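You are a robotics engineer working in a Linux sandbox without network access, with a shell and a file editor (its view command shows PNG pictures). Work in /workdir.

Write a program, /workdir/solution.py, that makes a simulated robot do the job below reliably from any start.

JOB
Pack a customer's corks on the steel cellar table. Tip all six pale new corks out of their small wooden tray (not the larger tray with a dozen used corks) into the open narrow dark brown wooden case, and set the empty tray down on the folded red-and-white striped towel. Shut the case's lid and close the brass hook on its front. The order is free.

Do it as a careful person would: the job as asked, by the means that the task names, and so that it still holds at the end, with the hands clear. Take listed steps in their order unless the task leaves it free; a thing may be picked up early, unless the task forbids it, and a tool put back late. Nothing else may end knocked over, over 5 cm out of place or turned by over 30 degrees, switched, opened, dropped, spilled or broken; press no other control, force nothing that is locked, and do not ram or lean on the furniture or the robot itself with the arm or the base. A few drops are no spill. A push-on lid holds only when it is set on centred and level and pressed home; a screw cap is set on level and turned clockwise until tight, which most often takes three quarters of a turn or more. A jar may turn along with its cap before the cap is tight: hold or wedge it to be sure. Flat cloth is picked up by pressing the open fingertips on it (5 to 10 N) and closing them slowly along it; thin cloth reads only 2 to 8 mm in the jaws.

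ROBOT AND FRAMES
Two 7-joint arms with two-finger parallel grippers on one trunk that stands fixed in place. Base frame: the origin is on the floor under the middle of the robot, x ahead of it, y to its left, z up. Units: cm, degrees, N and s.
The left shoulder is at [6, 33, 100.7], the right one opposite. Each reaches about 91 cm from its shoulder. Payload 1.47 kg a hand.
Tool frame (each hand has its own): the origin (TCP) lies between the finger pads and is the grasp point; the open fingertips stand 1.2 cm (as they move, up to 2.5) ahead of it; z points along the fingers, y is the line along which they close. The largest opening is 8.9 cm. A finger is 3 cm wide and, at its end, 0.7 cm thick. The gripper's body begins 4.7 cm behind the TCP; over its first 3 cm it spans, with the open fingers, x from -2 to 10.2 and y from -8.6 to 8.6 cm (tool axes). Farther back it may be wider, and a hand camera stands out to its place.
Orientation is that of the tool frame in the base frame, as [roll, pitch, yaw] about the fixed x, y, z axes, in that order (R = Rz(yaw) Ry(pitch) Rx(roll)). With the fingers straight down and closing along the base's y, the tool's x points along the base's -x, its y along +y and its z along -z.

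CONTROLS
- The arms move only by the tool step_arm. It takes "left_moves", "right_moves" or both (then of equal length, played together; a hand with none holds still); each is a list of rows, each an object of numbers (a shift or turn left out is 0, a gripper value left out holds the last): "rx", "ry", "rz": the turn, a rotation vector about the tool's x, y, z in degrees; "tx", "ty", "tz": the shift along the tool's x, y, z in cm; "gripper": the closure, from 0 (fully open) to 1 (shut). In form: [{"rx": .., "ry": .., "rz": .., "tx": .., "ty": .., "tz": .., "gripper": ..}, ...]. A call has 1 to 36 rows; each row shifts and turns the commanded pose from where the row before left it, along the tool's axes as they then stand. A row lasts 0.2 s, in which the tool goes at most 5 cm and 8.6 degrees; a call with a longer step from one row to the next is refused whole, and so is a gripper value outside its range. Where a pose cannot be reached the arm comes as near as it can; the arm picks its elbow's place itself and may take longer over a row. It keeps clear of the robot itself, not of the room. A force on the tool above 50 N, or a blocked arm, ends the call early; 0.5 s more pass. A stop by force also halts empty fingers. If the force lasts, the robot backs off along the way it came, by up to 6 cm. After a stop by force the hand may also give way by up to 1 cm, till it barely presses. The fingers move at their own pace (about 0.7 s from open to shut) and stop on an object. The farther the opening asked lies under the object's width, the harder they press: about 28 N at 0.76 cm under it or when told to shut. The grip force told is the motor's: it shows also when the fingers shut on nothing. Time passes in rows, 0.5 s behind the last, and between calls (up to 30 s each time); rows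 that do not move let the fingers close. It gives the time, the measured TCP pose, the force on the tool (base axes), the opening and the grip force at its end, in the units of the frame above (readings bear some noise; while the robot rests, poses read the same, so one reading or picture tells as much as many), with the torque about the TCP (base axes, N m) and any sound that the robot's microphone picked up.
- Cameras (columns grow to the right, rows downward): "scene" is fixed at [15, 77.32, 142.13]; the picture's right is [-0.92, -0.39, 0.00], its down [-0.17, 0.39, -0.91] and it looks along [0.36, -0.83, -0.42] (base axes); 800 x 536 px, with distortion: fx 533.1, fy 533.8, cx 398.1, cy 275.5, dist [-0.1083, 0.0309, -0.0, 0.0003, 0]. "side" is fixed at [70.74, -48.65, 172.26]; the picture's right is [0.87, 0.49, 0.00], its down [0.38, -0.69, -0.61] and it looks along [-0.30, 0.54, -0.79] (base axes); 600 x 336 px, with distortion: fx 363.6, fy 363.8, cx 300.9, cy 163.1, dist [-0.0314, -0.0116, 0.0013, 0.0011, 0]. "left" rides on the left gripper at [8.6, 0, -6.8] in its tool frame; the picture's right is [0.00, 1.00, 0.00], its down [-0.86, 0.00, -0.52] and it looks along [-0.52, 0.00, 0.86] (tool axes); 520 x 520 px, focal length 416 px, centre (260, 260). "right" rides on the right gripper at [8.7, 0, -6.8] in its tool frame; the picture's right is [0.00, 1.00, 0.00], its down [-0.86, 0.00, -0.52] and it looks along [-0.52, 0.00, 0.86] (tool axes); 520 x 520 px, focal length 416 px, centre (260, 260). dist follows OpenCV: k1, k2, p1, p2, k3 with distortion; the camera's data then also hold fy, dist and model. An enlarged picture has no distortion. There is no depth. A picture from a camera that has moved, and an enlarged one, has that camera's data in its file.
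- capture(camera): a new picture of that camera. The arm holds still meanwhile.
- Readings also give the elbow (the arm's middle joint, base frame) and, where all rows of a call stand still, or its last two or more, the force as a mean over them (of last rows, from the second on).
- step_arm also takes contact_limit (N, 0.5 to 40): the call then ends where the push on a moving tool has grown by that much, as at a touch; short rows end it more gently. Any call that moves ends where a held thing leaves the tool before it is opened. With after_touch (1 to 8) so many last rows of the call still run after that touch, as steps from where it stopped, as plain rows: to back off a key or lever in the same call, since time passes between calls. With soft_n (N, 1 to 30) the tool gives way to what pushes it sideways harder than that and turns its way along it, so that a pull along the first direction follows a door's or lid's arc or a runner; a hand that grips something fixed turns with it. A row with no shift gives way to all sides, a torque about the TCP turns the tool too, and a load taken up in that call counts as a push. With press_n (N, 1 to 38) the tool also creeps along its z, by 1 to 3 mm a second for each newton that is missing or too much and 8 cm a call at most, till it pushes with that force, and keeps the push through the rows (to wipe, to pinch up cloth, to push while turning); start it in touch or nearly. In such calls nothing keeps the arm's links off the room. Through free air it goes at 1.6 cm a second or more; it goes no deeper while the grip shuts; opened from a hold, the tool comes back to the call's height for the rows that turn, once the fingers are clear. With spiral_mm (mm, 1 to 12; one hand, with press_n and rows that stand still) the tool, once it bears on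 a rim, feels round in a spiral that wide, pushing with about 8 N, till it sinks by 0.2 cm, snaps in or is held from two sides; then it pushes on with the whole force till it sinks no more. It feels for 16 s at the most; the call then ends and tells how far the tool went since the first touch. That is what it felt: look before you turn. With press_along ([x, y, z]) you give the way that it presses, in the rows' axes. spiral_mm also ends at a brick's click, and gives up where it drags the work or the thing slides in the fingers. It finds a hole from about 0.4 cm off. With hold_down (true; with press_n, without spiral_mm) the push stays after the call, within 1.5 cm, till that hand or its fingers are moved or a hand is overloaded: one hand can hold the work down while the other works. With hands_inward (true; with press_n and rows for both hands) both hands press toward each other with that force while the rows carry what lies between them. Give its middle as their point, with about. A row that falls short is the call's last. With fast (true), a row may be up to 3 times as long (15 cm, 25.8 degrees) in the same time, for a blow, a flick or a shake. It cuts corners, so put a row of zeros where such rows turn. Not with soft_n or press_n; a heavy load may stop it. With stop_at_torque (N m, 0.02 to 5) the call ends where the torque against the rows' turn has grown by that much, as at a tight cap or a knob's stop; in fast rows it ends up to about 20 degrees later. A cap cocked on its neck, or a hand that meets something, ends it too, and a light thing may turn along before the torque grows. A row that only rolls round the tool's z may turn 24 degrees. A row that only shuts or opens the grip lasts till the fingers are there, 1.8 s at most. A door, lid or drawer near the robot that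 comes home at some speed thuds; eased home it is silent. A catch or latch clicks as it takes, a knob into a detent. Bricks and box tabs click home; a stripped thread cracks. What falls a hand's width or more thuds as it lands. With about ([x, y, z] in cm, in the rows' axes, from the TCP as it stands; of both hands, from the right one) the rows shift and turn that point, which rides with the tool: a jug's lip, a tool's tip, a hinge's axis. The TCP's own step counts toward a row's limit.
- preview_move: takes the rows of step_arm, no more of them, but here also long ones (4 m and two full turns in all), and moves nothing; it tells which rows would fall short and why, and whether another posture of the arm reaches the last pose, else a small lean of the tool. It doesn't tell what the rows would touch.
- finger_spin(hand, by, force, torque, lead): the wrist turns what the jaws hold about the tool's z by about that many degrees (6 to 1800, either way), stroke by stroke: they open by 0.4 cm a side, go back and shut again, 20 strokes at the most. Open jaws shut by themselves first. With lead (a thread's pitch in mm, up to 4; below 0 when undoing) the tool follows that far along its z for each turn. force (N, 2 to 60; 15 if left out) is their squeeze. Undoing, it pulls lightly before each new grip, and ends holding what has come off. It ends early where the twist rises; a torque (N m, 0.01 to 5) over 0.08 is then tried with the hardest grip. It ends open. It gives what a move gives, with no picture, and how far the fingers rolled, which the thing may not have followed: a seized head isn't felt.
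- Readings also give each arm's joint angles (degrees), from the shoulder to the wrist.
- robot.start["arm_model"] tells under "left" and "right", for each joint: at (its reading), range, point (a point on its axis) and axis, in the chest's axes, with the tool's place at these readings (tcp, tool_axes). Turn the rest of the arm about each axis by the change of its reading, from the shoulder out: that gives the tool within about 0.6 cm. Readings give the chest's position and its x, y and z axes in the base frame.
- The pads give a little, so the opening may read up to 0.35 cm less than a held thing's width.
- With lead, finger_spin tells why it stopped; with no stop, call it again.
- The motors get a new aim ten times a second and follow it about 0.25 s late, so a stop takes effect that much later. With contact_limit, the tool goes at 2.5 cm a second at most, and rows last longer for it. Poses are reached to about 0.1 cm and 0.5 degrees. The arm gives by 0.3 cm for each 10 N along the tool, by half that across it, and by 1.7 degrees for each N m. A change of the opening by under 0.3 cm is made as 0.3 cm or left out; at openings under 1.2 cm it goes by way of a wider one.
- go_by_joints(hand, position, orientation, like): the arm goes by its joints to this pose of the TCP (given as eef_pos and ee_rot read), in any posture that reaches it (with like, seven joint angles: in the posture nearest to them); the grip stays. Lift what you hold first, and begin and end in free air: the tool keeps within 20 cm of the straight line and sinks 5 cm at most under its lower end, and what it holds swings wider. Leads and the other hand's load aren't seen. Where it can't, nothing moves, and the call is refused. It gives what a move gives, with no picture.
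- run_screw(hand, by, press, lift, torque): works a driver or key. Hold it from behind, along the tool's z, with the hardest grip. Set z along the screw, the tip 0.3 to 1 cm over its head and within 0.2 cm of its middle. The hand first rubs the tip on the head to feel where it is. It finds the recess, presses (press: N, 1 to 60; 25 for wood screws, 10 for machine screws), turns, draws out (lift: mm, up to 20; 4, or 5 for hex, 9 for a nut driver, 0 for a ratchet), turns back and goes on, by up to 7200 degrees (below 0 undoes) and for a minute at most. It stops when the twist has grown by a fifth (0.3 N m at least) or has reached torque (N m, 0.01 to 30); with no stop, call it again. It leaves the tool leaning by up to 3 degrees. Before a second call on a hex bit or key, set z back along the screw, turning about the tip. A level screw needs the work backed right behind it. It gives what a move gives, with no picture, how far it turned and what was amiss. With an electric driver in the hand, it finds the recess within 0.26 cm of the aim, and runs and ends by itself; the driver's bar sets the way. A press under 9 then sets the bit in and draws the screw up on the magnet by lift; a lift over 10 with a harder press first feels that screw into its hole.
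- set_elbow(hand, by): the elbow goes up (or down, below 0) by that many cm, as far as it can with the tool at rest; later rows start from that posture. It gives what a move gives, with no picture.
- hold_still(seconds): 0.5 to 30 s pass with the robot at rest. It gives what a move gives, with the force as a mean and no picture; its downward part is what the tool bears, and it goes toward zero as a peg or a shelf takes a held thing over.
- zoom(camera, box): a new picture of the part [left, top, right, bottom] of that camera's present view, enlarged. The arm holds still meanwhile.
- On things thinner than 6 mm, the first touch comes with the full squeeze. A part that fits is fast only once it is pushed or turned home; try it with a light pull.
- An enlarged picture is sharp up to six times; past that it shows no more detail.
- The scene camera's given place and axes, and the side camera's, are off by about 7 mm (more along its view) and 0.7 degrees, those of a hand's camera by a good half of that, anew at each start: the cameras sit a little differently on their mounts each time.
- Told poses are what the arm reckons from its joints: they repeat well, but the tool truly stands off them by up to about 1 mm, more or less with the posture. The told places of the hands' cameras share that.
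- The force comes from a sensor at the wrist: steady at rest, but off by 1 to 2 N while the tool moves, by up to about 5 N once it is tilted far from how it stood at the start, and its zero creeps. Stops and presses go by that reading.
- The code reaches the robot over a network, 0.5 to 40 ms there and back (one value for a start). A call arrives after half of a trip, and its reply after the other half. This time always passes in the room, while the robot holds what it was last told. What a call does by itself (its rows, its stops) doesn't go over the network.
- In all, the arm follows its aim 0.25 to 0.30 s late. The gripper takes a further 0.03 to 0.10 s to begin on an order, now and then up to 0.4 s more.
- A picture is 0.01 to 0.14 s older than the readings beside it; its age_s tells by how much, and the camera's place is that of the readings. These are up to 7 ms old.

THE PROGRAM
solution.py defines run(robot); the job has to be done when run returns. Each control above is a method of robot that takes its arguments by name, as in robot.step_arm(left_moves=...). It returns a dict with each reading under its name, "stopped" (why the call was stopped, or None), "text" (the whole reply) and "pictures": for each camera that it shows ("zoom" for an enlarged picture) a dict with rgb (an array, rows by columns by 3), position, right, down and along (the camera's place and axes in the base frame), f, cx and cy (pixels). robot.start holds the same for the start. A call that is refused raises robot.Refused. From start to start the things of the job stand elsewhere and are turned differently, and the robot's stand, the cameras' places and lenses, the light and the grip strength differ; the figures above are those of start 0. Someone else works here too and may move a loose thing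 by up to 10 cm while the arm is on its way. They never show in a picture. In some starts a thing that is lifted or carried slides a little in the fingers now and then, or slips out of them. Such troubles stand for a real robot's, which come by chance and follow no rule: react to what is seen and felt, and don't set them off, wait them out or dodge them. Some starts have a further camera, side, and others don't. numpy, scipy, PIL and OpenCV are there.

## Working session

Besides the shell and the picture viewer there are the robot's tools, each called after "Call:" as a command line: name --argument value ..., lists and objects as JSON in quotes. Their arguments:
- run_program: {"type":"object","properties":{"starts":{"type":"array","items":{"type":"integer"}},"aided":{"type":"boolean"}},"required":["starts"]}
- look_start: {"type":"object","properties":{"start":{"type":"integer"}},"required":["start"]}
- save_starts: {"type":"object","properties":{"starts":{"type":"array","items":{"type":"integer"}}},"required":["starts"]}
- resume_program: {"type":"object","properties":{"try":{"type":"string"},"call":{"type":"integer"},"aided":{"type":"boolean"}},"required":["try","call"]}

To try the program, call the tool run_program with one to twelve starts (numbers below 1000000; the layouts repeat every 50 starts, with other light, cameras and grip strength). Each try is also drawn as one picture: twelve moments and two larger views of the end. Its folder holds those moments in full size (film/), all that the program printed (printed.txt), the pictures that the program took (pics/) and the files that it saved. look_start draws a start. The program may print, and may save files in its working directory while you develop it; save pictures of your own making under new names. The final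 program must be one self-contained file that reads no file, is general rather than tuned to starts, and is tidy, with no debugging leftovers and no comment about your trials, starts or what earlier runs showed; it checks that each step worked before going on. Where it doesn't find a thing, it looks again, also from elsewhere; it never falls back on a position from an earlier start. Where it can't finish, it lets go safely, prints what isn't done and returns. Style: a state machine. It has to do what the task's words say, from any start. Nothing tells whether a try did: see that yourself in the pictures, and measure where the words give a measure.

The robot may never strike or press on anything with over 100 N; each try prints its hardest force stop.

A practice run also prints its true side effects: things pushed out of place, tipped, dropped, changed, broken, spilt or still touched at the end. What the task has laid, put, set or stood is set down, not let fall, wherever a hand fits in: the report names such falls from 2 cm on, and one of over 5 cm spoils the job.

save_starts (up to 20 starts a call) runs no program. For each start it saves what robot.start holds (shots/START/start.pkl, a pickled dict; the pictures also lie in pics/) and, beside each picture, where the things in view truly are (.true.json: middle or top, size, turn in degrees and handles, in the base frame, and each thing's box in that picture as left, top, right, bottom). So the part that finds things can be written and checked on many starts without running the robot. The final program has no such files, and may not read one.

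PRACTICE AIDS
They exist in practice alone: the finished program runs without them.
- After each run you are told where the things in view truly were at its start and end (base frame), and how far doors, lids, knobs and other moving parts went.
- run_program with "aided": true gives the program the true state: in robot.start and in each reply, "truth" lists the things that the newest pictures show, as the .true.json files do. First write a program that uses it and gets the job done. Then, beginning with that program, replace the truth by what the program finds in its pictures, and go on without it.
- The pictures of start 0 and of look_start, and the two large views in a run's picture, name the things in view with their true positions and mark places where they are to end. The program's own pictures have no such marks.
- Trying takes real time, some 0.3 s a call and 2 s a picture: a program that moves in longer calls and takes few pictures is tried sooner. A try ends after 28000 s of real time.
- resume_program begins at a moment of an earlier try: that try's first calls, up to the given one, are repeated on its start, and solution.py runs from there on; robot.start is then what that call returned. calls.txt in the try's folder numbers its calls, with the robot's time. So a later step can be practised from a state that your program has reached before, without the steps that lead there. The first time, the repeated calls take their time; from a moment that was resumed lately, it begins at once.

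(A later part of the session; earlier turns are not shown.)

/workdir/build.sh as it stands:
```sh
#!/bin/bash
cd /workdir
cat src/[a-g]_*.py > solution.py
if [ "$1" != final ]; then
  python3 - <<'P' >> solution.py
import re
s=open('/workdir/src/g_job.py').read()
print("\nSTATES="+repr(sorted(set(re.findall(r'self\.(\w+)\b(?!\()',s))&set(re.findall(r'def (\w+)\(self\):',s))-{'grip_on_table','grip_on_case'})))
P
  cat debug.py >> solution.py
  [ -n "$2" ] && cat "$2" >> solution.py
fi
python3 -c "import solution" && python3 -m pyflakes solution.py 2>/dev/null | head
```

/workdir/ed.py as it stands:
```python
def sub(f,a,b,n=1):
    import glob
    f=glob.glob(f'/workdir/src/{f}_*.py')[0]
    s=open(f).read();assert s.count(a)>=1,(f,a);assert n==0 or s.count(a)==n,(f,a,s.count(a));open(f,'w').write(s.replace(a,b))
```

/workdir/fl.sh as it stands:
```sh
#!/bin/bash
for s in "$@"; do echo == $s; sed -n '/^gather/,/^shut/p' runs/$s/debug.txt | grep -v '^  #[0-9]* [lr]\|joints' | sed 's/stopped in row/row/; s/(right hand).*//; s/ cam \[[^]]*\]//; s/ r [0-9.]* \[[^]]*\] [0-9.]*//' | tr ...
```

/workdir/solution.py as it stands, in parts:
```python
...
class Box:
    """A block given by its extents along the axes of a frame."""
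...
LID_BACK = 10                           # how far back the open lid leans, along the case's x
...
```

Call:
resume_program --try "038_start26" --call 78 --aided true

```text
start 26: the program ran to its end; ended at 569 s after 165 calls; force stops 0; side effects: none; picture: runs/040_start26/film.png
truly, at the start (base frame, cm): cork tray middle [57.8, -23.5, 89.1], turned 0.0 degrees; presentation case middle [66.6, -2.0, 91.7], turned -90.0 degrees; new cork middle [53.3, -26.3, 90.8], turned -50.0 degrees; new cork middle [57.8, -26.3, 90.8], turned 3.0 degrees; new cork middle [62.3, -26.3, 90.8], turned 56.0 degrees; new cork middle [53.3, -20.7, 90.8], turned -15.0 degrees; new cork middle [57.8, -20.7, 90.8], turned 81.0 degrees; new cork middle [62.3, -20.7, 90.8], turned -145.0 degrees; folded tea towel middle [66.6, 20.0, 88.8], turned 90.0 degrees; sommelier case lid middle [74.6, -2.1, 100.9], turned to 105.0 degrees (shut 0.0, open 105.0); sommelier case hook middle [60.1, -0.4, 92.6], turned to 70.0 degrees (shut 0.0, open 70.0)
truly, at the end (base frame, cm): cork tray middle [66.0, 20.1, 90.8], turned 90.0 degrees; presentation case middle [66.6, -2.2, 91.7], turned -89.0 degrees; new cork middle [69.1, -10.9, 89.8], turned -90.0 degrees; new cork middle [67.1, -0.9, 90.9], turned 48.0 degrees; new cork middle [70.2, -6.3, 89.9], turned -179.0 degrees; new cork middle [67.9, 2.5, 89.8], turned -140.0 degrees; new cork middle [67.6, -3.4, 90.9], turned 95.0 degrees; new cork middle [64.2, 7.1, 89.8], turned -48.0 degrees; folded tea towel middle [66.6, 20.0, 88.8], turned 90.0 degrees; sommelier case lid middle [66.5, -2.3, 96.3], turned to -0.0 degrees (shut 0.0, open 105.0); sommelier case hook middle [60.0, -1.8, 94.1], turned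 to 0.0 degrees (shut 0.0, open 70.0)
truly, parts that move: sommelier case lid turns from 0 (shut) to 105 (open) degrees: 105 at the start, -0 to 105 on the way, -0 at the end; sommelier case hook turns from 0 (shut) to 70 (open) degrees: 70 at the start, -0 to 70 on the way, 0 at the end; cork mill drawer slides from 0 (shut) to 120 (open) mm: 0 at the start, 0 to 0 on the way, 0 at the end; cork mill front roller turns from 0 (shut) to 360 (open) degrees: 0 at the start, 0 to 0 on the way, 0 at the end; cork mill rear roller turns from 0 (shut) to 360 (open) degrees: 0 at the start, 0 to 0 on the way, 0 at the end; cork mill crank turns from 0 (shut) to 360 (open) degrees: 0 at the start, 0 to 0 on the way, 0 at the end; haze meter door turns from 0 (shut) to 110 (open) degrees: 0 at the start, 0 to 0 on the way, 0 at the end
Not confirmed: tip the corks into the case (5 told apart in the case, none found outside it)
Done: set the tray down on the towel
Done: shut the lid
Done: close the hook
```

```bash
cd /workdir; ./fl.sh 039_start20 040_start26
```

```text
== 039_start20
gather 220.5 
F [-3.7, -31.2, 1.2] 110 2.4 3.7 z [0.2, -0.5, -0.9] row 21 !! got False !! drag [-3.7, -31.3, 4.9] [-5.4, -26.6, 4.9] row 21 
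F [-11.6, -28.9, 1.2] 74 2.4 3.7 z [-0.1, -0.5, -0.9] row 20 !! got True 
F [-0.2, -30.3, 1.2] 136 2.4 3.7 z [0.4, -0.3, -0.9] row 19 !! got False !! drag [-0.1, -30.3, 4.9] [-3.7, -26.9, 4.9] row 21 
F [-3.6, -27.0, 1.2] 137 4.4 5.7 z [-0.2, -0.2, -1.0] !! got True 
F [-5.8, -29.1, 1.2] 121 4.4 6.2 z [-0.2, -0.2, -1.0] !! got True 
F [-7.9, -31.5, 1.2] 98 2.4 3.7 z [0.1, -0.5, -0.9] !! got True count 568.0 search 573.9 gather 599.3 shut 666.0 

== 040_start26
gather 215.3 
F [-9.7, -28.9, 1.2] 78 2.4 3.7 z [-0.1, -0.3, -1.0] !! got True 
F [6.5, -28.4, 1.2] 89 2.4 4.9 z [0.1, -0.2, -1.0] row 20 !! got False !! drag [6.7, -29.1, 4.8] [5.3, -24.4, 4.8] row 22 
F [-5.4, -32.3, 1.2] 86 2.4 3.7 z [-0.0, -0.5, -0.9] row 19 !! got False !! drag [-5.4, -32.3, 4.9] [-5.1, -28.3, 4.9] row 21 
F [5.3, -23.7, 1.2] 89 4.4 5.7 z [0.6, -0.0, -0.8] !! got True 
F [-5.1, -29.1, 1.2] 86 2.4 4.9 z [0.1, -0.5, -0.9] row 20 !! got True 
F [-0.0, -31.7, 1.2] 91 2.4 3.7 z [0.0, -0.5, -0.9] !! got True count 498.9 search 504.8 shut 529.5 
```

```bash
cd /workdir; rm -rf src_040; cp -r src src_040; ./build.sh final; wc -l solution.py; awk 'length>120' solution.py | head; sed -n '/def count(self)/,/def shut(self)/p' solution.py; grep -n "truth\|debug\|pickle\|open(\|say(" solution.py
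```

```text
1509 solution.py
    return [Box((max(LID_BACK + 2.5, x + 5.5), 70), (-70, 70), (0, 35)), Box((-30, 70), (-70, min(-33, y - 5.5)), (0, 15))]
    def count(self):
        """See that the corks are in the case."""
        self.right.travel(self.case @ shift(-5, -3, 26) @ turn(z=15) @ SLANTED, opening=FULL_WIDTH)
        view = self.look(self.right)
        self.see_case(view)
        self.counted = count_corks(view, self.case)
        return self.search if self.counted < CORKS or self.upset else self.shut

    def search(self):
        """Look over the table for places where a cork may have gone astray."""
        self.spots = []
        for lookout in LOOKOUTS[:4 if self.upset else 2]:
            for view in self.look_out(lookout):
                matches = find_strays(self.past_tray(view), self.case)
                self.note_spots(match.pose for match in matches if match.quality > 0.25)
        return self.gather if self.spots else self.shut

    def note_spots(self, poses):
        for pose in poses:
            if all(apart(pose, spot) > 2 for spot in self.spots + self.lost):
                self.spots.append(pose)

    def gather(self):
        """See each of those places from close by, and put the corks that are there in the case."""
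        failed, fetched, rakes = [], 0, 0
        for _ in range(5 * CORKS):
            if not self.spots:
                break
            spot = self.spots[0]
            arm, other = (self.left, self.right) if (inv(self.case) @ spot)[1, 3] > 4 else self.arms
            other.look_out(*ASIDE)
            arm.look_out(*LOOKOUTS[0])
            corks = self.corks_in_sight(arm, spot)
            near = [cork for cork in corks if apart(cork, spot) < 6 and all(apart(cork, it) > 2 for it in self.lost)]
            self.spots = [it for it in self.spots if apart(it, spot) > 6]
            grip = self.fresh_grip(arm, near, corks, failed)
            if grip is None and near and rakes < CORKS and self.rake(arm, near[0]):
                rakes += 1
            elif grip is None:
                self.lost += near
            elif self.fetch_cork(arm, grip, arm.sign * (7 - 2.8 * (fetched % CORKS))):
                corks = [it for it in corks if it is not grip.cork]
                fetched += 1
            else:
                failed.append(grip)
                self.single_out(arm, grip)
            self.note_spots(corks)
        if self.lost or self.spots:
            self.to_do.add(POURED)
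        self.left.look_out(*ASIDE)
        self.right.look_out(*LOOKOUTS[0])
        return self.count if fetched else self.shut

    def corks_in_sight(self, arm, spot):
        """The corks round a place on which two pictures agree; what lies below the table seems to move."""
        earlier, corks = [], []
        for back, aside in ((11, 8), (5, 4), (8, -6)):
            arm.look_out(spot[0, 3] - back, arm.sign * spot[1, 3] + aside, TABLE + 24)
            matches = [it for it in find_strays(self.past_tray(self.look(arm)), self.case) if it.quality > 0.25]
            pairs = [pair for pair in itertools.product(matches, earlier) if apart(pair[0].pose, pair[1].pose) < 1.2]
            corks += filter(sure, map(best_of, pairs))
            earlier += matches
        poses = [match.pose for match in sorted(corks, key=lambda match: -match.quality)]
        return [pose for index, pose in enumerate(poses) if all(apart(pose, it) > 1.8 for it in poses[:index])]

    def fresh_grip(self, arm, wanted, corks, failed):
        """The best grip on one of the wanted corks that the hand can make and that has not failed yet."""
        for grip in cork_grips(wanted, corks, self.case @ shift(-12, 12 * arm.sign)):
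            tried = [difference(grip.tool, it.tool) for it in failed if apart(it.cork, grip.cork) < 1]
            if len(tried) < 4 and all(norm(step[3:]) > 12 for step in tried) and self.handy(arm, grip):
                return grip
        return None

    def handy(self, arm, grip):
        """Whether a hand has the reach and the room for a grip on a cork, with its camera not turned outward."""
        if arm.sign * grip.tool[1, 0] > 0.3 or not arm.can_reach(grip.tool @ shift(z=-5)):
            return False
        cork, tool, tray = (inv(self.case) @ pose for pose in (grip.cork, grip.tool, self.tray))
        hand = np.vstack([block.points() for block in HAND + fingers(grip.opening)])
        return free_way(tool, 0.1, CORK_APPROACH, hand, [TRAY.at(tray), *surroundings(cork)])

    def fetch_cork(self, arm, grip, along):
        """Put a cork in the case, at a place along it; tells whether the fingers got it."""
        above = arm.near(grip.tool @ shift(z=-CORK_APPROACH))
        arm.travel(above, opening=grip.opening)
        got = self.close_on(arm, grip.cork, inv(grip.cork) @ grip.tool, grip.width)
        arm.move(above, step=3)
        if got:
            inside = self.case @ shift(-0.5, along, RIM + 0.5) @ SLANTED
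            arm.travel(inside @ shift(z=-12))
            arm.feel(inside, force=3)
            arm.set_opening(grip.width + CORK_PLAY)
            arm.move(inside @ shift(z=-12))
        return got

    def drag(self, arm, start, end, retreat):
        """Feel for a cork with the shut fingertips and draw it along the table under a light press."""
        arm.travel(start @ retreat, opening=0)
        arm.feel(start, force=3)
        above = arm.pose[2, 3] - start[2, 3]
        if above < 3:
            arm.play(arm.rows([shift(z=above) @ end], 0.26, 8), press_n=3, press_along=(-start[2, :3]).tolist())
        arm.move(arm.near(arm.pose @ retreat), step=3)

    def rake(self, arm, cork):
        """Draw a cork forward from beside the lid, where there is no room to grip it; tells whether it lay there."""
        x, y = (inv(self.case) @ cork)[:2, 3]
        if not (0 < x < LID_BACK and 12.5 < arm.sign * y < 26):
            return False
        y = arm.sign * max(arm.sign * y, RAKE_Y)
        behind = self.case @ raking(min(x + 3, LID_BACK), y)
        self.drag(arm, behind, self.case @ raking(1, y), shift(*CORK_APPROACH * behind[2, :3]))
        self.note_spots([self.case @ shift(-1, y)])
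        return True

    def single_out(self, arm, grip):
        """Draw a cork whose sides the fingers did not get at from between its neighbours, toward the case."""
        if grip.width != CORK_WIDTH or slope(grip.tool) > 170:
            return
        start = drawing(grip, 0)
        for end in (drawing(grip, length) for length in (5, 4, 3, 2)):
            if apart(end, self.case) < apart(start, self.case) and free_way(inv(self.case) @ end, 0.5, CORK_APPROACH):
                self.drag(arm, start, end, shift(z=-CORK_APPROACH))
                return

    def shut(self):
```

```bash
cd /workdir && ls && ls runs | tail -60 && awk 'length>120 {print FILENAME": "FNR": "length}' src/*.py && grep -n "def surroundings" -A 14 src/e_poses.py && cat build.sh
```

```text
base.py
base2.py
build.sh
cand.py
col.pkl
col.py
common.py
debug.py
dev.py
drop.py
ed.py
explore.py
extra.py
fing0.py
fing1.py
fing2.py
fing3.py
fl.sh
geo.py
geo2.py
kin.py
lg.py
lid.py
lidfn.py
mkdrop.sh
mkmove.sh
mkres.py
mont.py
mounts.pkl
mounts.py
mounts2.pkl
mounts3.pkl
move.py
ov.py
ov2.py
pics
proto.py
proto2.py
proto3.py
rep.py
runs
seg.pkl
shots
skip.py
solution.py
src
src_016
src_021
src_028
src_031
src_037
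src_040
start0
stub.py
summ.py
t1.py
t10.py
t11.py
t12.py
t13.py
t14.py
t15.py
t16.py
t17.py
t18.py
t19.pkl
t19.py
t2.py
t20.py
t21.pkl
t21.py
t22.py
t23.py
t24.py
t25.py
t26.py
t27.py
t28.py
t29.py
t3.pkl
t3.py
t30.py
t31.py
t32.py
t33.py
t34.py
t35.py
t36.py
t37.py
t38.py
t39.py
t4.py
t40.py
t41.py
t42.pkl
t42.py
t43.py
t5.py
t6.py
t7.py
t8.py
t9.py
tri.py
v
vis0.py
029_start34
029_start35
029_start36
029_start37
029_start38
029_start39
030_start40
030_start41
030_start42
030_start43
030_start44
030_start45
030_start46
030_start47
030_start48
030_start49
031_start11118
031_start20332
031_start28135
031_start3326
031_start40400
031_start51847
031_start5543
031_start64409
031_start7141
031_start77721
031_start86628
031_start90813
032_start17244
032_start24668
032_start30531
032_start38836
032_start48302
032_start5543
032_start55523
032_start66001
032_start72257
032_start81079
032_start93193
032_start9914
033_start0
033_start10
033_start12
033_start3
033_start4
033_start5
033_start7
033_start8
034_start81079
035_start81079
036_start81079
037_start81079
038_start12
038_start13
038_start20
038_start21
038_start26
038_start8
039_start20
040_start26
src/e_poses.py: 68: 123
65:def surroundings(cork):
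66-    """Where other things may stand beyond a cork, behind the lid and far to the right, in the case's frame."""
67-    x, y = cork[:2, 3]
68-    return [Box((max(LID_BACK + 2.5, x + 5.5), 70), (-70, 70), (0, 35)), Box((-30, 70), (-70, min(-33, y - 5.5)), (0, 15))]
69-
70-
71-def cork_grip(cork, lean, spin, skew, short):
72-    """A grip by a cork's sides or ends; it may be askew, and the fingertips may stop short of the middle."""
73-    length = CORK_WIDTH if abs(cork[2, 0]) > 0.7 else CORK_LENGTH
74-    width, across = (length, CORK_WIDTH) if spin % 180 else (CORK_WIDTH, length)
75-    facing = shift(*cork[:2, 3], TABLE) @ turn(z=heading(cork @ turn(z=90)) + 90 + spin + skew)
76-    tips = facing @ shift(-short * np.sign(lean) * cos(lean) ** 2, 0, 0.45 + 1.6 * abs(sin(lean)))
77-    tool = tips @ turn(y=-lean) @ DOWN @ shift(z=-fingertip(width))
78-    return CorkGrip(cork, tool, width, width * cos(skew) + across * abs(sin(skew)) + CORK_PLAY)
79-
#!/bin/bash
cd /workdir
cat src/[a-g]_*.py > solution.py
if [ "$1" != final ]; then
  python3 - <<'P' >> solution.py
import re
s=open('/workdir/src/g_job.py').read()
print("\nSTATES="+repr(sorted(set(re.findall(r'self\.(\w+)\b(?!\()',s))&set(re.findall(r'def (\w+)\(self\):',s))-{'grip_on_table','grip_on_case'})))
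P
  cat debug.py >> solution.py
  [ -n "$2" ] && cat "$2" >> solution.py
fi
python3 -c "import solution" && python3 -m pyflakes solution.py 2>/dev/null | head
```

```bash
cd /workdir && python3 - <<'P'
from ed import sub
sub('e', """    return [Box((max(LID_BACK + 2.5, x + 5.5), 70), (-70, 70), (0, 35)), Box((-30, 70), (-70, min(-33, y - 5.5)), (0, 15))]
""", """    return [Box((max(LID_BACK + 2.5, x + 5.5), 70), (-70, 70), (0, 35)),
            Box((-30, 70), (-70, min(-33, y - 5.5)), (0, 15))]
""")
P
./build.sh final; wc solution.py; awk 'length>120' solution.py; ls runs | sed 's/.*start//' | sort -n | uniq | tr '\n' ' '; sed -n 1,420p solution.py
```

```text
 1510  8681 70398 solution.py
0 1 2 3 4 5 6 7 8 9 10 11 12 13 14 16 17 18 19 20 21 22 23 24 25 26 27 28 29 30 31 32 33 34 35 36 37 38 39 40 41 42 43 44 45 46 47 48 49 51 52 53 54 55 56 57 58 59 60 61 62 63 64 65 66 67 68 69 70 71 72 73 74 75 76 77 78 79 100 101 102 103 104 105 106 107 108 109 110 111 112 113 114 115 117 120 121 125 128 3326 5543 7141 9914 11118 17244 20332 24668 28135 30531 38836 40400 48302 51847 55523 64409 66001 72257 77721 81079 86628 90813 93193 import contextlib
import copy
import itertools
from collections import Counter, namedtuple

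import cv2
import numpy as np
from scipy.spatial.transform import Rotation

inv = np.linalg.inv
norm = np.linalg.norm
X, Y, Z = np.eye(3)


# ---------------------------------------------------------------- geometry

def sin(degrees):
    return np.sin(np.radians(degrees))


def cos(degrees):
    return np.cos(np.radians(degrees))


def frame(axes=np.eye(3), origin=(0, 0, 0)):
    pose = np.eye(4)
    pose[:3, :3], pose[:3, 3] = axes, origin
    return pose


def shift(x=0.0, y=0.0, z=0.0):
    return frame(origin=(x, y, z))


def turn(x=0.0, y=0.0, z=0.0):
    """A turn by the rotation vector (x, y, z) in degrees."""
    return frame(Rotation.from_rotvec([x, y, z], degrees=True).as_matrix())


def twist(steps):
    """The pose, or poses, given by a shift and a rotation vector."""
    steps = np.asarray(steps, float)
    poses = np.zeros(steps.shape[:-1] + (4, 4))
    poses[..., :3, :3] = Rotation.from_rotvec(steps[..., 3:], degrees=True).as_matrix()
    poses[..., :3, 3], poses[..., 3, 3] = steps[..., :3], 1
    return poses


def difference(start, end):
    """The shift and rotation vector from one pose to another, in the first one's axes."""
    step = inv(start) @ end
    return np.r_[step[:3, 3], Rotation.from_matrix(step[:3, :3]).as_rotvec(degrees=True)]


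def subdivided(poses, step, swing):
    """The way along some poses, without the first, in steps of at most so many cm and degrees."""
    way = []
    for start, end in zip(poses, poses[1:]):
        whole = difference(start, end)
        count = int(np.ceil(max(norm(whole[:3]) / step, norm(whole[3:]) / swing, 1)))
        way.extend(start @ twist(np.outer(np.arange(1, count + 1) / count, whole)))
    return way


def place(pose, points):
    """Points given in a frame, or in each of a stack of frames, as seen from outside."""
    origin = pose[:3, 3] if pose.ndim == 2 else pose[:, None, :3, 3]
    return np.asarray(points, float) @ pose[..., :3, :3].swapaxes(-1, -2) + origin


def apart(one, other):
    return norm(one[:2, 3] - other[:2, 3])


def heading(pose):
    return np.degrees(np.arctan2(pose[1, 0], pose[0, 0]))


def slope(pose):
    return np.degrees(np.arccos(np.clip(pose[2, 2], -1, 1)))


def smooth(share):
    share = np.clip(share, 0, 1)
    return share * share * (3 - 2 * share)


def grid(*axes):
    return np.array(list(itertools.product(*axes)), float)


class Box:
    """A block given by its extents along the axes of a frame."""

    def __init__(self, x, y, z, pose=np.eye(4)):
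        self.extents = np.array([x, y, z], float)
        self.pose = pose

    def at(self, pose):
        return Box(*self.extents, pose @ self.pose)

    def points(self, spacing=1.0):
        axes = [np.linspace(low, high, 2 + int((high - low) / spacing)) for low, high in self.extents]
        return place(self.pose, grid(*axes))

    def distance(self, points):
        local = place(inv(self.pose), points)
        low, high = self.extents.T
        return norm(np.maximum(0, np.maximum(low - local, local - high)), axis=-1)

    def crossed(self, eye, points, reach=1.0):
        """Whether the rays from the eye, reach times as long as to the points, meet the block."""
        start = place(inv(self.pose), eye)
        rays = place(inv(self.pose), points) - start
        times = (self.extents.T[:, None] - start) / np.where(rays == 0, 1e-9, rays)
        enter, leave = times.min(0).max(1), times.max(0).min(1)
        return (enter < leave) & (leave > 0) & (enter < reach)


def clearance(points, boxes):
    return min(box.distance(points).min() for box in boxes)


# ---------------------------------------------------------------- pictures

# A tone is (brightness, red over green, green over blue), all as logarithms.
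TONES = np.array([[1 / 3, 1 / 3, 1 / 3], [1, -1, 0], [0, 1, -1]])


def light(rgb):
    """Pixel values with the camera's flattening of bright colours undone."""
    return (rgb + 6) / (1 - 0.7 * (rgb / 255) ** 2)


def white_of(rgb):
    """The colour of the bare steel, which is the least reddish of what is bright."""
    pixels = cv2.GaussianBlur(np.float32(rgb), (0, 0), 1.5).reshape(-1, 3)
    pixels = pixels[pixels.mean(1) >= min(70, np.median(pixels.mean(1)))]
    redness = light(pixels[:, 0]) / light(pixels[:, 2])
    low, high = np.percentile(redness, [3, 25])
    return np.median(pixels[(redness >= low) & (redness <= high)], 0)


def camera_pose(picture):
    return frame(np.transpose([picture["right"], picture["down"], picture["along"]]), picture["position"])


def sample(image, pixels):
    rows = np.float32(np.clip(pixels, -9, 9999)).reshape(-1, pixels.shape[-2], 2)
    parts = [cv2.remap(image, rows[first:first + 30000], None, cv2.INTER_LINEAR, borderMode=cv2.BORDER_REPLICATE)
             for first in range(0, len(rows), 30000)]
    return np.concatenate(parts).reshape(pixels.shape[:-1] + image.shape[2:])


class View:
    """A picture without its colour cast, its camera, and the blocks known to be in the way."""

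    def __init__(self, picture, pose, white, blinds=()):
        self.pose, self.eye, self.blinds = pose, pose[:3, 3], list(blinds)
        self.focal = picture["f"]
        self.centre = np.array([picture["cx"], picture["cy"]]) - 0.5
        self.colour = (cv2.GaussianBlur(np.float32(picture["rgb"]), (0, 0), 0.7) + 6) / np.float32(white + 6)
        self.tones = np.log(light(cv2.GaussianBlur(np.float32(picture["rgb"]), (0, 0), 1.2)) / light(white)) @ TONES.T
        self.size = np.array(self.colour.shape[1::-1])

    def project(self, points):
        local = place(inv(self.pose), points)
        return self.centre + self.focal * local[..., :2] / np.maximum(local[..., 2:], 1e-3)

    def rays(self, pixels):
        flat = (pixels - self.centre) / self.focal
        return np.c_[flat, np.ones(len(flat))] @ self.pose[:3, :3].T

    def frames(self, pixels):
        return ((pixels > 4) & (pixels < self.size - 5)).all(-1)

    def behind(self, blinds):
        """The same view with more blocks in the way."""
        view = copy.copy(self)
        view.blinds = self.blinds + blinds
        return view

    def hides(self, points):
        hidden = np.zeros(len(points), bool)
        for blind in self.blinds:
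            hidden |= blind.crossed(self.eye, points)
        return hidden

    def shows(self, points):
        return self.frames(self.project(points)) & ~self.hides(points)

    def likeness(self, *bands):
        """For each pixel, from 0 to 1, how well its tone lies in one of the bands (lowest tone, highest tone)."""
        margins = [(np.minimum(self.tones - low, high - self.tones) / [0.3, 0.08, 0.08]).min(2) for low, high in bands]
        return np.float32(np.clip(np.max(margins, 0) + 0.5, 0, 1))


# ---------------------------------------------------------------- fitting outlines to pictures

# edges(eye) gives rows of (point, direction, inward normal); contrast holds the changes of tone
# that may mark the way inward across an edge.
Shape = namedtuple("Shape", "edges contrast")
Match = namedtuple("Match", "pose quality seen")
SCATTER = np.vstack([np.zeros(6), np.random.default_rng(0).normal(size=(399, 6))])


def segment(start, end, inward, spacing=0.35):
    start, end = np.array(start, float), np.array(end, float)
    length = norm(end - start)
    count = max(2, int(length / spacing))
    points = start + np.outer((np.arange(count) + 0.5) / count, end - start)
    return np.hstack([points, np.tile(np.r_[(end - start) / length, inward], (count, 1))])


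def moved(pose, edges):
    return np.hstack([place(pose, edges[:, :3]), edges[:, 3:6] @ pose[:3, :3].T, edges[:, 6:] @ pose[:3, :3].T])


def silhouette(box, eye, rounding=0.15):
    """The edges of a block with rounded edges that stand against the background."""
    eye = place(inv(box.pose), eye)
    low, high = box.extents.T
    edges = []
    for axis, sides in itertools.product(range(3), grid((-1, 1), (-1, 1))):
        side = np.insert(sides, axis, 0)
        corner = np.where(side > 0, high, low)
        if np.count_nonzero(side * (eye - corner) > 0) == 1:
            outward = np.cross(np.eye(3)[axis], eye - corner)
            outward *= np.sign(outward @ side) / norm(outward)
            ends = np.tile(corner + rounding * (outward - side), (2, 1))
            ends[:, axis] = low[axis] + 0.3, high[axis] - 0.3
            edges.append(segment(*ends, -outward))
    return moved(box.pose, np.vstack(edges))


class Probe:
    """The edges of a shape that a view shows, ready to be compared with the picture."""

    def __init__(self, view, shape, pose):
        edges = shape.edges(place(inv(pose), view.eye))
        self.view, self.contrast, self.total = view, shape.contrast @ TONES, len(edges)
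        edges = edges[view.shows(place(pose, edges[:, :3]))]
        self.points = edges[:, :3]
        self.pixels, ahead, within = (self.project(pose, way) for way in (0, 0.01 * edges[:, 3:6], 0.01 * edges[:, 6:]))
        self.along = (ahead - self.pixels) / (norm(ahead - self.pixels, axis=1, keepdims=True) + 1e-12)
        across = self.along[:, ::-1] * [1, -1]
        self.inward = across * np.sign((across * (within - self.pixels)).sum(1, keepdims=True))
        self.scale = view.focal / norm(place(pose, self.points) - view.eye, axis=1)

    def project(self, poses, offset=0):
        return self.view.project(place(poses, self.points + offset))

    def strength(self, change):
        return norm(np.maximum(change @ self.contrast.T, 0), axis=-1)

    def scores(self, poses):
        """How well the picture has edges where each pose puts them; the wider the poses scatter, the coarser."""
        pixels = self.project(poses)
        reach = np.clip(0.5 * (pixels * self.inward).sum(-1).std(0), 1.5, 0.45 * self.scale + 1.5)[:, None]
        inner, outer = (sample(self.view.colour, pixels + way * reach * self.inward) for way in (1, -1))
        return np.tanh(self.strength(2 * (inner - outer) / (inner + outer)) / 3).sum(1)

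    def offsets(self, tolerance):
        """For each edge point, the pixels inward to the picture's nearest edge, and its weight."""
        steps = np.arange(-7, 7.1, 0.5)
        across = self.pixels[:, None] + steps[:, None] * self.inward[:, None]
        profile = np.mean([sample(self.view.colour, across + k * self.along[:, None]) for k in range(-2, 3)], 0)
        strength = self.strength((profile[:, 4:] - profile[:, :-4]) / profile.mean(1, keepdims=True))
        before, here, after = strength[:, :-2], strength[:, 1:-1], strength[:, 2:]
        offsets = steps[3:-3] + 0.25 * (before - after) / np.minimum(before - 2 * here + after, -1e-6)
        peaks = (here >= before) & (here > after) & (here > 0.35)
        offsets = np.where(peaks, offsets, 0)
        weights = peaks * np.tanh(here / 1.2) / (1 + (offsets / tolerance[:, None]) ** 2)
        best = np.arange(len(weights)), weights.argmax(1)
        return offsets[best], weights[best]


def probes_of(sights, pose):
    probes = [Probe(view, shape, pose) for view, shape in sights]
    return [probe for probe in probes if len(probe.points) > 4]


def fit(sights, guess, spread, search=6):
    """Fit a pose to pairs of (view, shape); spread is the guess's uncertainty as a shift and a turn."""
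    spread = np.array(spread, float) + 1e-4
    step, cloud = np.zeros(6), SCATTER * spread
    for _ in range(search):
        steps = step + cloud
        probes, poses = probes_of(sights, guess @ twist(step)), guess @ twist(steps)
        scores = sum(probe.scores(poses) for probe in probes) - 0.5 * ((steps / spread) ** 2).sum(1)
        best = steps[np.argsort(-scores)[:20]]
        step = best[:5].mean(0)
        cloud = SCATTER @ np.linalg.cholesky(1.5 * np.cov(best.T) + np.diag((0.03 * spread) ** 2)).T
    for slack in (2.5, 2, 1.5, 1, 1):
        stiffness, pull, quality, seen = np.diag(spread ** -2), -step / spread ** 2, [], 0
        for probe in probes_of(sights, guess @ twist(step)):
            tolerance = slack * np.clip(0.08 * probe.scale, 1, 2)
            offsets, weights = probe.offsets(tolerance)
            nudged = probe.project(guess @ twist(step + 0.01 * np.eye(6)))
            slopes = ((nudged - probe.pixels) * probe.inward).sum(-1) / 0.01
            weighted = 0.2 * slopes * weights / tolerance ** 2
            stiffness += weighted @ slopes.T
            pull += weighted @ offsets
            quality += list(weights)
            seen += len(weights) / probe.total / len(sights)
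        step = step + np.linalg.solve(stiffness, pull)
    return Match(guess @ twist(step), sum(quality) / max(len(quality), 1), seen)


def candidates(view, likeness, inside, outside, poses, count):
    """The poses, well apart, that best put the inside points on a colour and the outside points off it."""
    pixels = grid(*map(np.arange, view.size[::-1] // 4))[:, ::-1] * 4 + 1.5
    hidden = view.hides(view.eye + 18 * view.rays(pixels)).reshape(view.size[::-1] // 4)
    evidence = (likeness - 0.25) * cv2.resize(np.float32(~hidden), tuple(map(int, view.size)))
    evidence = cv2.copyMakeBorder(evidence[1:-1, 1:-1], 1, 1, 1, 1, cv2.BORDER_CONSTANT, value=0)
    if not len(poses):
        return []
    scores = np.concatenate([sample(evidence, view.project(place(part, inside))).mean(1)
                             - sample(evidence, view.project(place(part, outside))).mean(1)
                             for part in np.array_split(poses, len(poses) // 4000 + 1)])
    found = []
    while len(found) < count and scores.max() > 0.15:
        found.append(poses[scores.argmax()])
        near = norm(poses[:, :3, 3] - found[-1][:3, 3], axis=1) < 4
        alike = np.abs((poses[:, :3, :3] * found[-1][:3, :3]).sum(1)).min(1) > cos(30)
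        scores[near & alike] = -1
    return found


# ---------------------------------------------------------------- the hands' own shape

FULL_WIDTH = 8.88
BLACK = np.array([[-4.0, 0, 0], [0, -5.0, 0]])

# The outline of one finger as its hand's camera sees it, in the tool frame: start, end, inward.
OPEN_FINGER = [((1.6, 5.17, -0.7), (1.6, 5.17, 0.6), -Y), ((1.4, 4.7, 1.105), (1.4, 5.05, 1.105), -Z),
               ((1.1, 4.44, 0.95), (-0.9, 4.44, 0.942), -Z), ((-1.39, 4.44, 0.4), (-1.39, 4.44, -1.5), X)]
SHUT_FINGER = [((1.4, 0.2, 2.343), (1.4, 0.55, 2.343), -Z), ((1.6, 0.606, 1.8), (1.6, 0.606, 0.45), -Y),
               ((1.0, 0.8, 0.976), (1.0, 1.2, 0.976), -Z), ((1.0, 1.273, 0.7), (1.0, 1.273, -1.3), -Y)]

HAND = [Box((-3.3, 3.3), (-6, 6), (-15, -4.7)), Box((-5.9, -3.3), (-2.5, 2.5), (-12.5, -8.4)),
        Box((3.3, 11.6), (-1.3, 1.3), (-10, -6.5))]


def fingertip(width):
    """How far the fingertips stand ahead of the TCP at an opening."""
    return 2.5 - 5.5 * (1 - np.sqrt(1 - (width / 13.8) ** 2))


def fingers(width):
    half, tip = width / 2, fingertip(width)
    parts = [((half - 0.15, half + 1.55), (tip - 4.5, tip + 0.15)), ((half / 2, half + 3.5), (-8, tip - 3.3))]
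    return [Box((-1.8, 1.8), sorted(side * np.array(y)), z) for side in (-1, 1) for y, z in parts]


def camera_mount(shots, white):
    """The correction of a hand camera's told pose, from pairs of (picture, tool pose), open and shut."""
    sights = []
    for (picture, tool), finger in zip(shots, (OPEN_FINGER, SHUT_FINGER)):
        edges = np.vstack([segment(*np.multiply(line, (1, side, 1)), 0.06) for line in finger for side in (-1, 1)])
        edges = moved(inv(camera_pose(picture)) @ tool, edges)
        sights.append((View(picture, np.eye(4), white), Shape(lambda eye, edges=edges: edges, BLACK)))
    match = fit(sights, np.eye(4), (0.35, 0.35, 0.45, 0.35, 0.35, 0.35), search=9)
    return match._replace(pose=inv(match.pose))


# ---------------------------------------------------------------- the things

TABLE = 88.0
STEEL = (-1.5, -0.12, -0.15), (2.0, 0.17, 0.2)
ON_TABLE = np.array([1, 1, 0, 0, 0, 2.5])
OFF_LEVEL = np.array([0, 0, 1, 4, 4, 0])
IN_FINGERS = np.array([0.4, 0.7, 0.8, 9, 2.5, 1.5])

# The case's frame: origin under its middle, x toward the hinge, y to the left, z up.
BODY = Box((-5.5, 5.5), (-12.5, 12.5), (0, 7.5))
HOOK_SWEEP = Box((-8.5, -5.5), (-2.2, 6.3), (1.8, 7.3))
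RIM, LID_OPEN = 7.5, 105
LID = Box((-11.2, -0.2), (-12.5, 12.5), (0, 1.6))
TAB = Box((-13, -11.2), (-10, -5), (0.9, 1.4))
PIN = Box((-12.6, -11.2), (-0.7, 0.7), (-0.2, 1.3))
DARK = np.array([[-4.5, 0, 0], [0, 8.0, 0]])
BROWN = (-3.5, 0.16, 0.0), (-0.65, 0.75, 0.6)

# The tray's frame: origin under its middle, y along its longer side.
TRAY = Box((-6.5, 6.5), (-7.5, 7.5), (0, 2.2))
LOADED_TRAY = Box((-6.8, 6.8), (-7.8, 7.8), (0, 2.8))
WALL = 0.6
PALE = np.array([[8.0, 0, 0], [0, 0, 12.0]])
WOOD = (-1.25, 0.05, 0.22), (1.8, 0.75, 0.85)

# The hook's frame: origin on its pivot, axes those of the case when it is closed.
HOOK_ARM = Box((-1.2, -0.2), (0.9, 1.6), (0.5, 5.3))
HOOK_HEAD = Box((-1.2, -0.2), (-0.6, 1.6), (4.6, 5.3))
BRASS = np.array([[3.0, 0, 0], [0, 0, 6.0]])

CORKS, CORK_LENGTH, CORK_WIDTH = 6, 4.4, 2.4
SHADED_CORK = (-2.6, 0.2, 0.5), (-0.8, 0.9, 1.3)
WINE = (-2.6, 0.4, -0.7), (0.0, 3.0, 0.08)

TOWEL_TOP = TABLE + 1.7
SUPPORTS = TABLE, TOWEL_TOP, TABLE + RIM
RED = (-2.4, 0.8, -0.4), (1.0, 3.0, 0.45)


def hinge(angle):
    return shift(5.7, 0, RIM) @ turn(y=angle)


def hook_pivot(angle):
    return shift(-5.5, 0, 4.5) @ turn(x=-angle)


def case_blocks(angle=LID_OPEN):
    return [BODY, LID.at(hinge(angle)), TAB.at(hinge(angle)), PIN.at(hinge(angle)), HOOK_SWEEP]


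def joint_shape(blocks, others, contrast, rounding=0.15):
    """The common silhouette of some blocks, but for where other blocks lie beside it."""
    def edges(eye):
```

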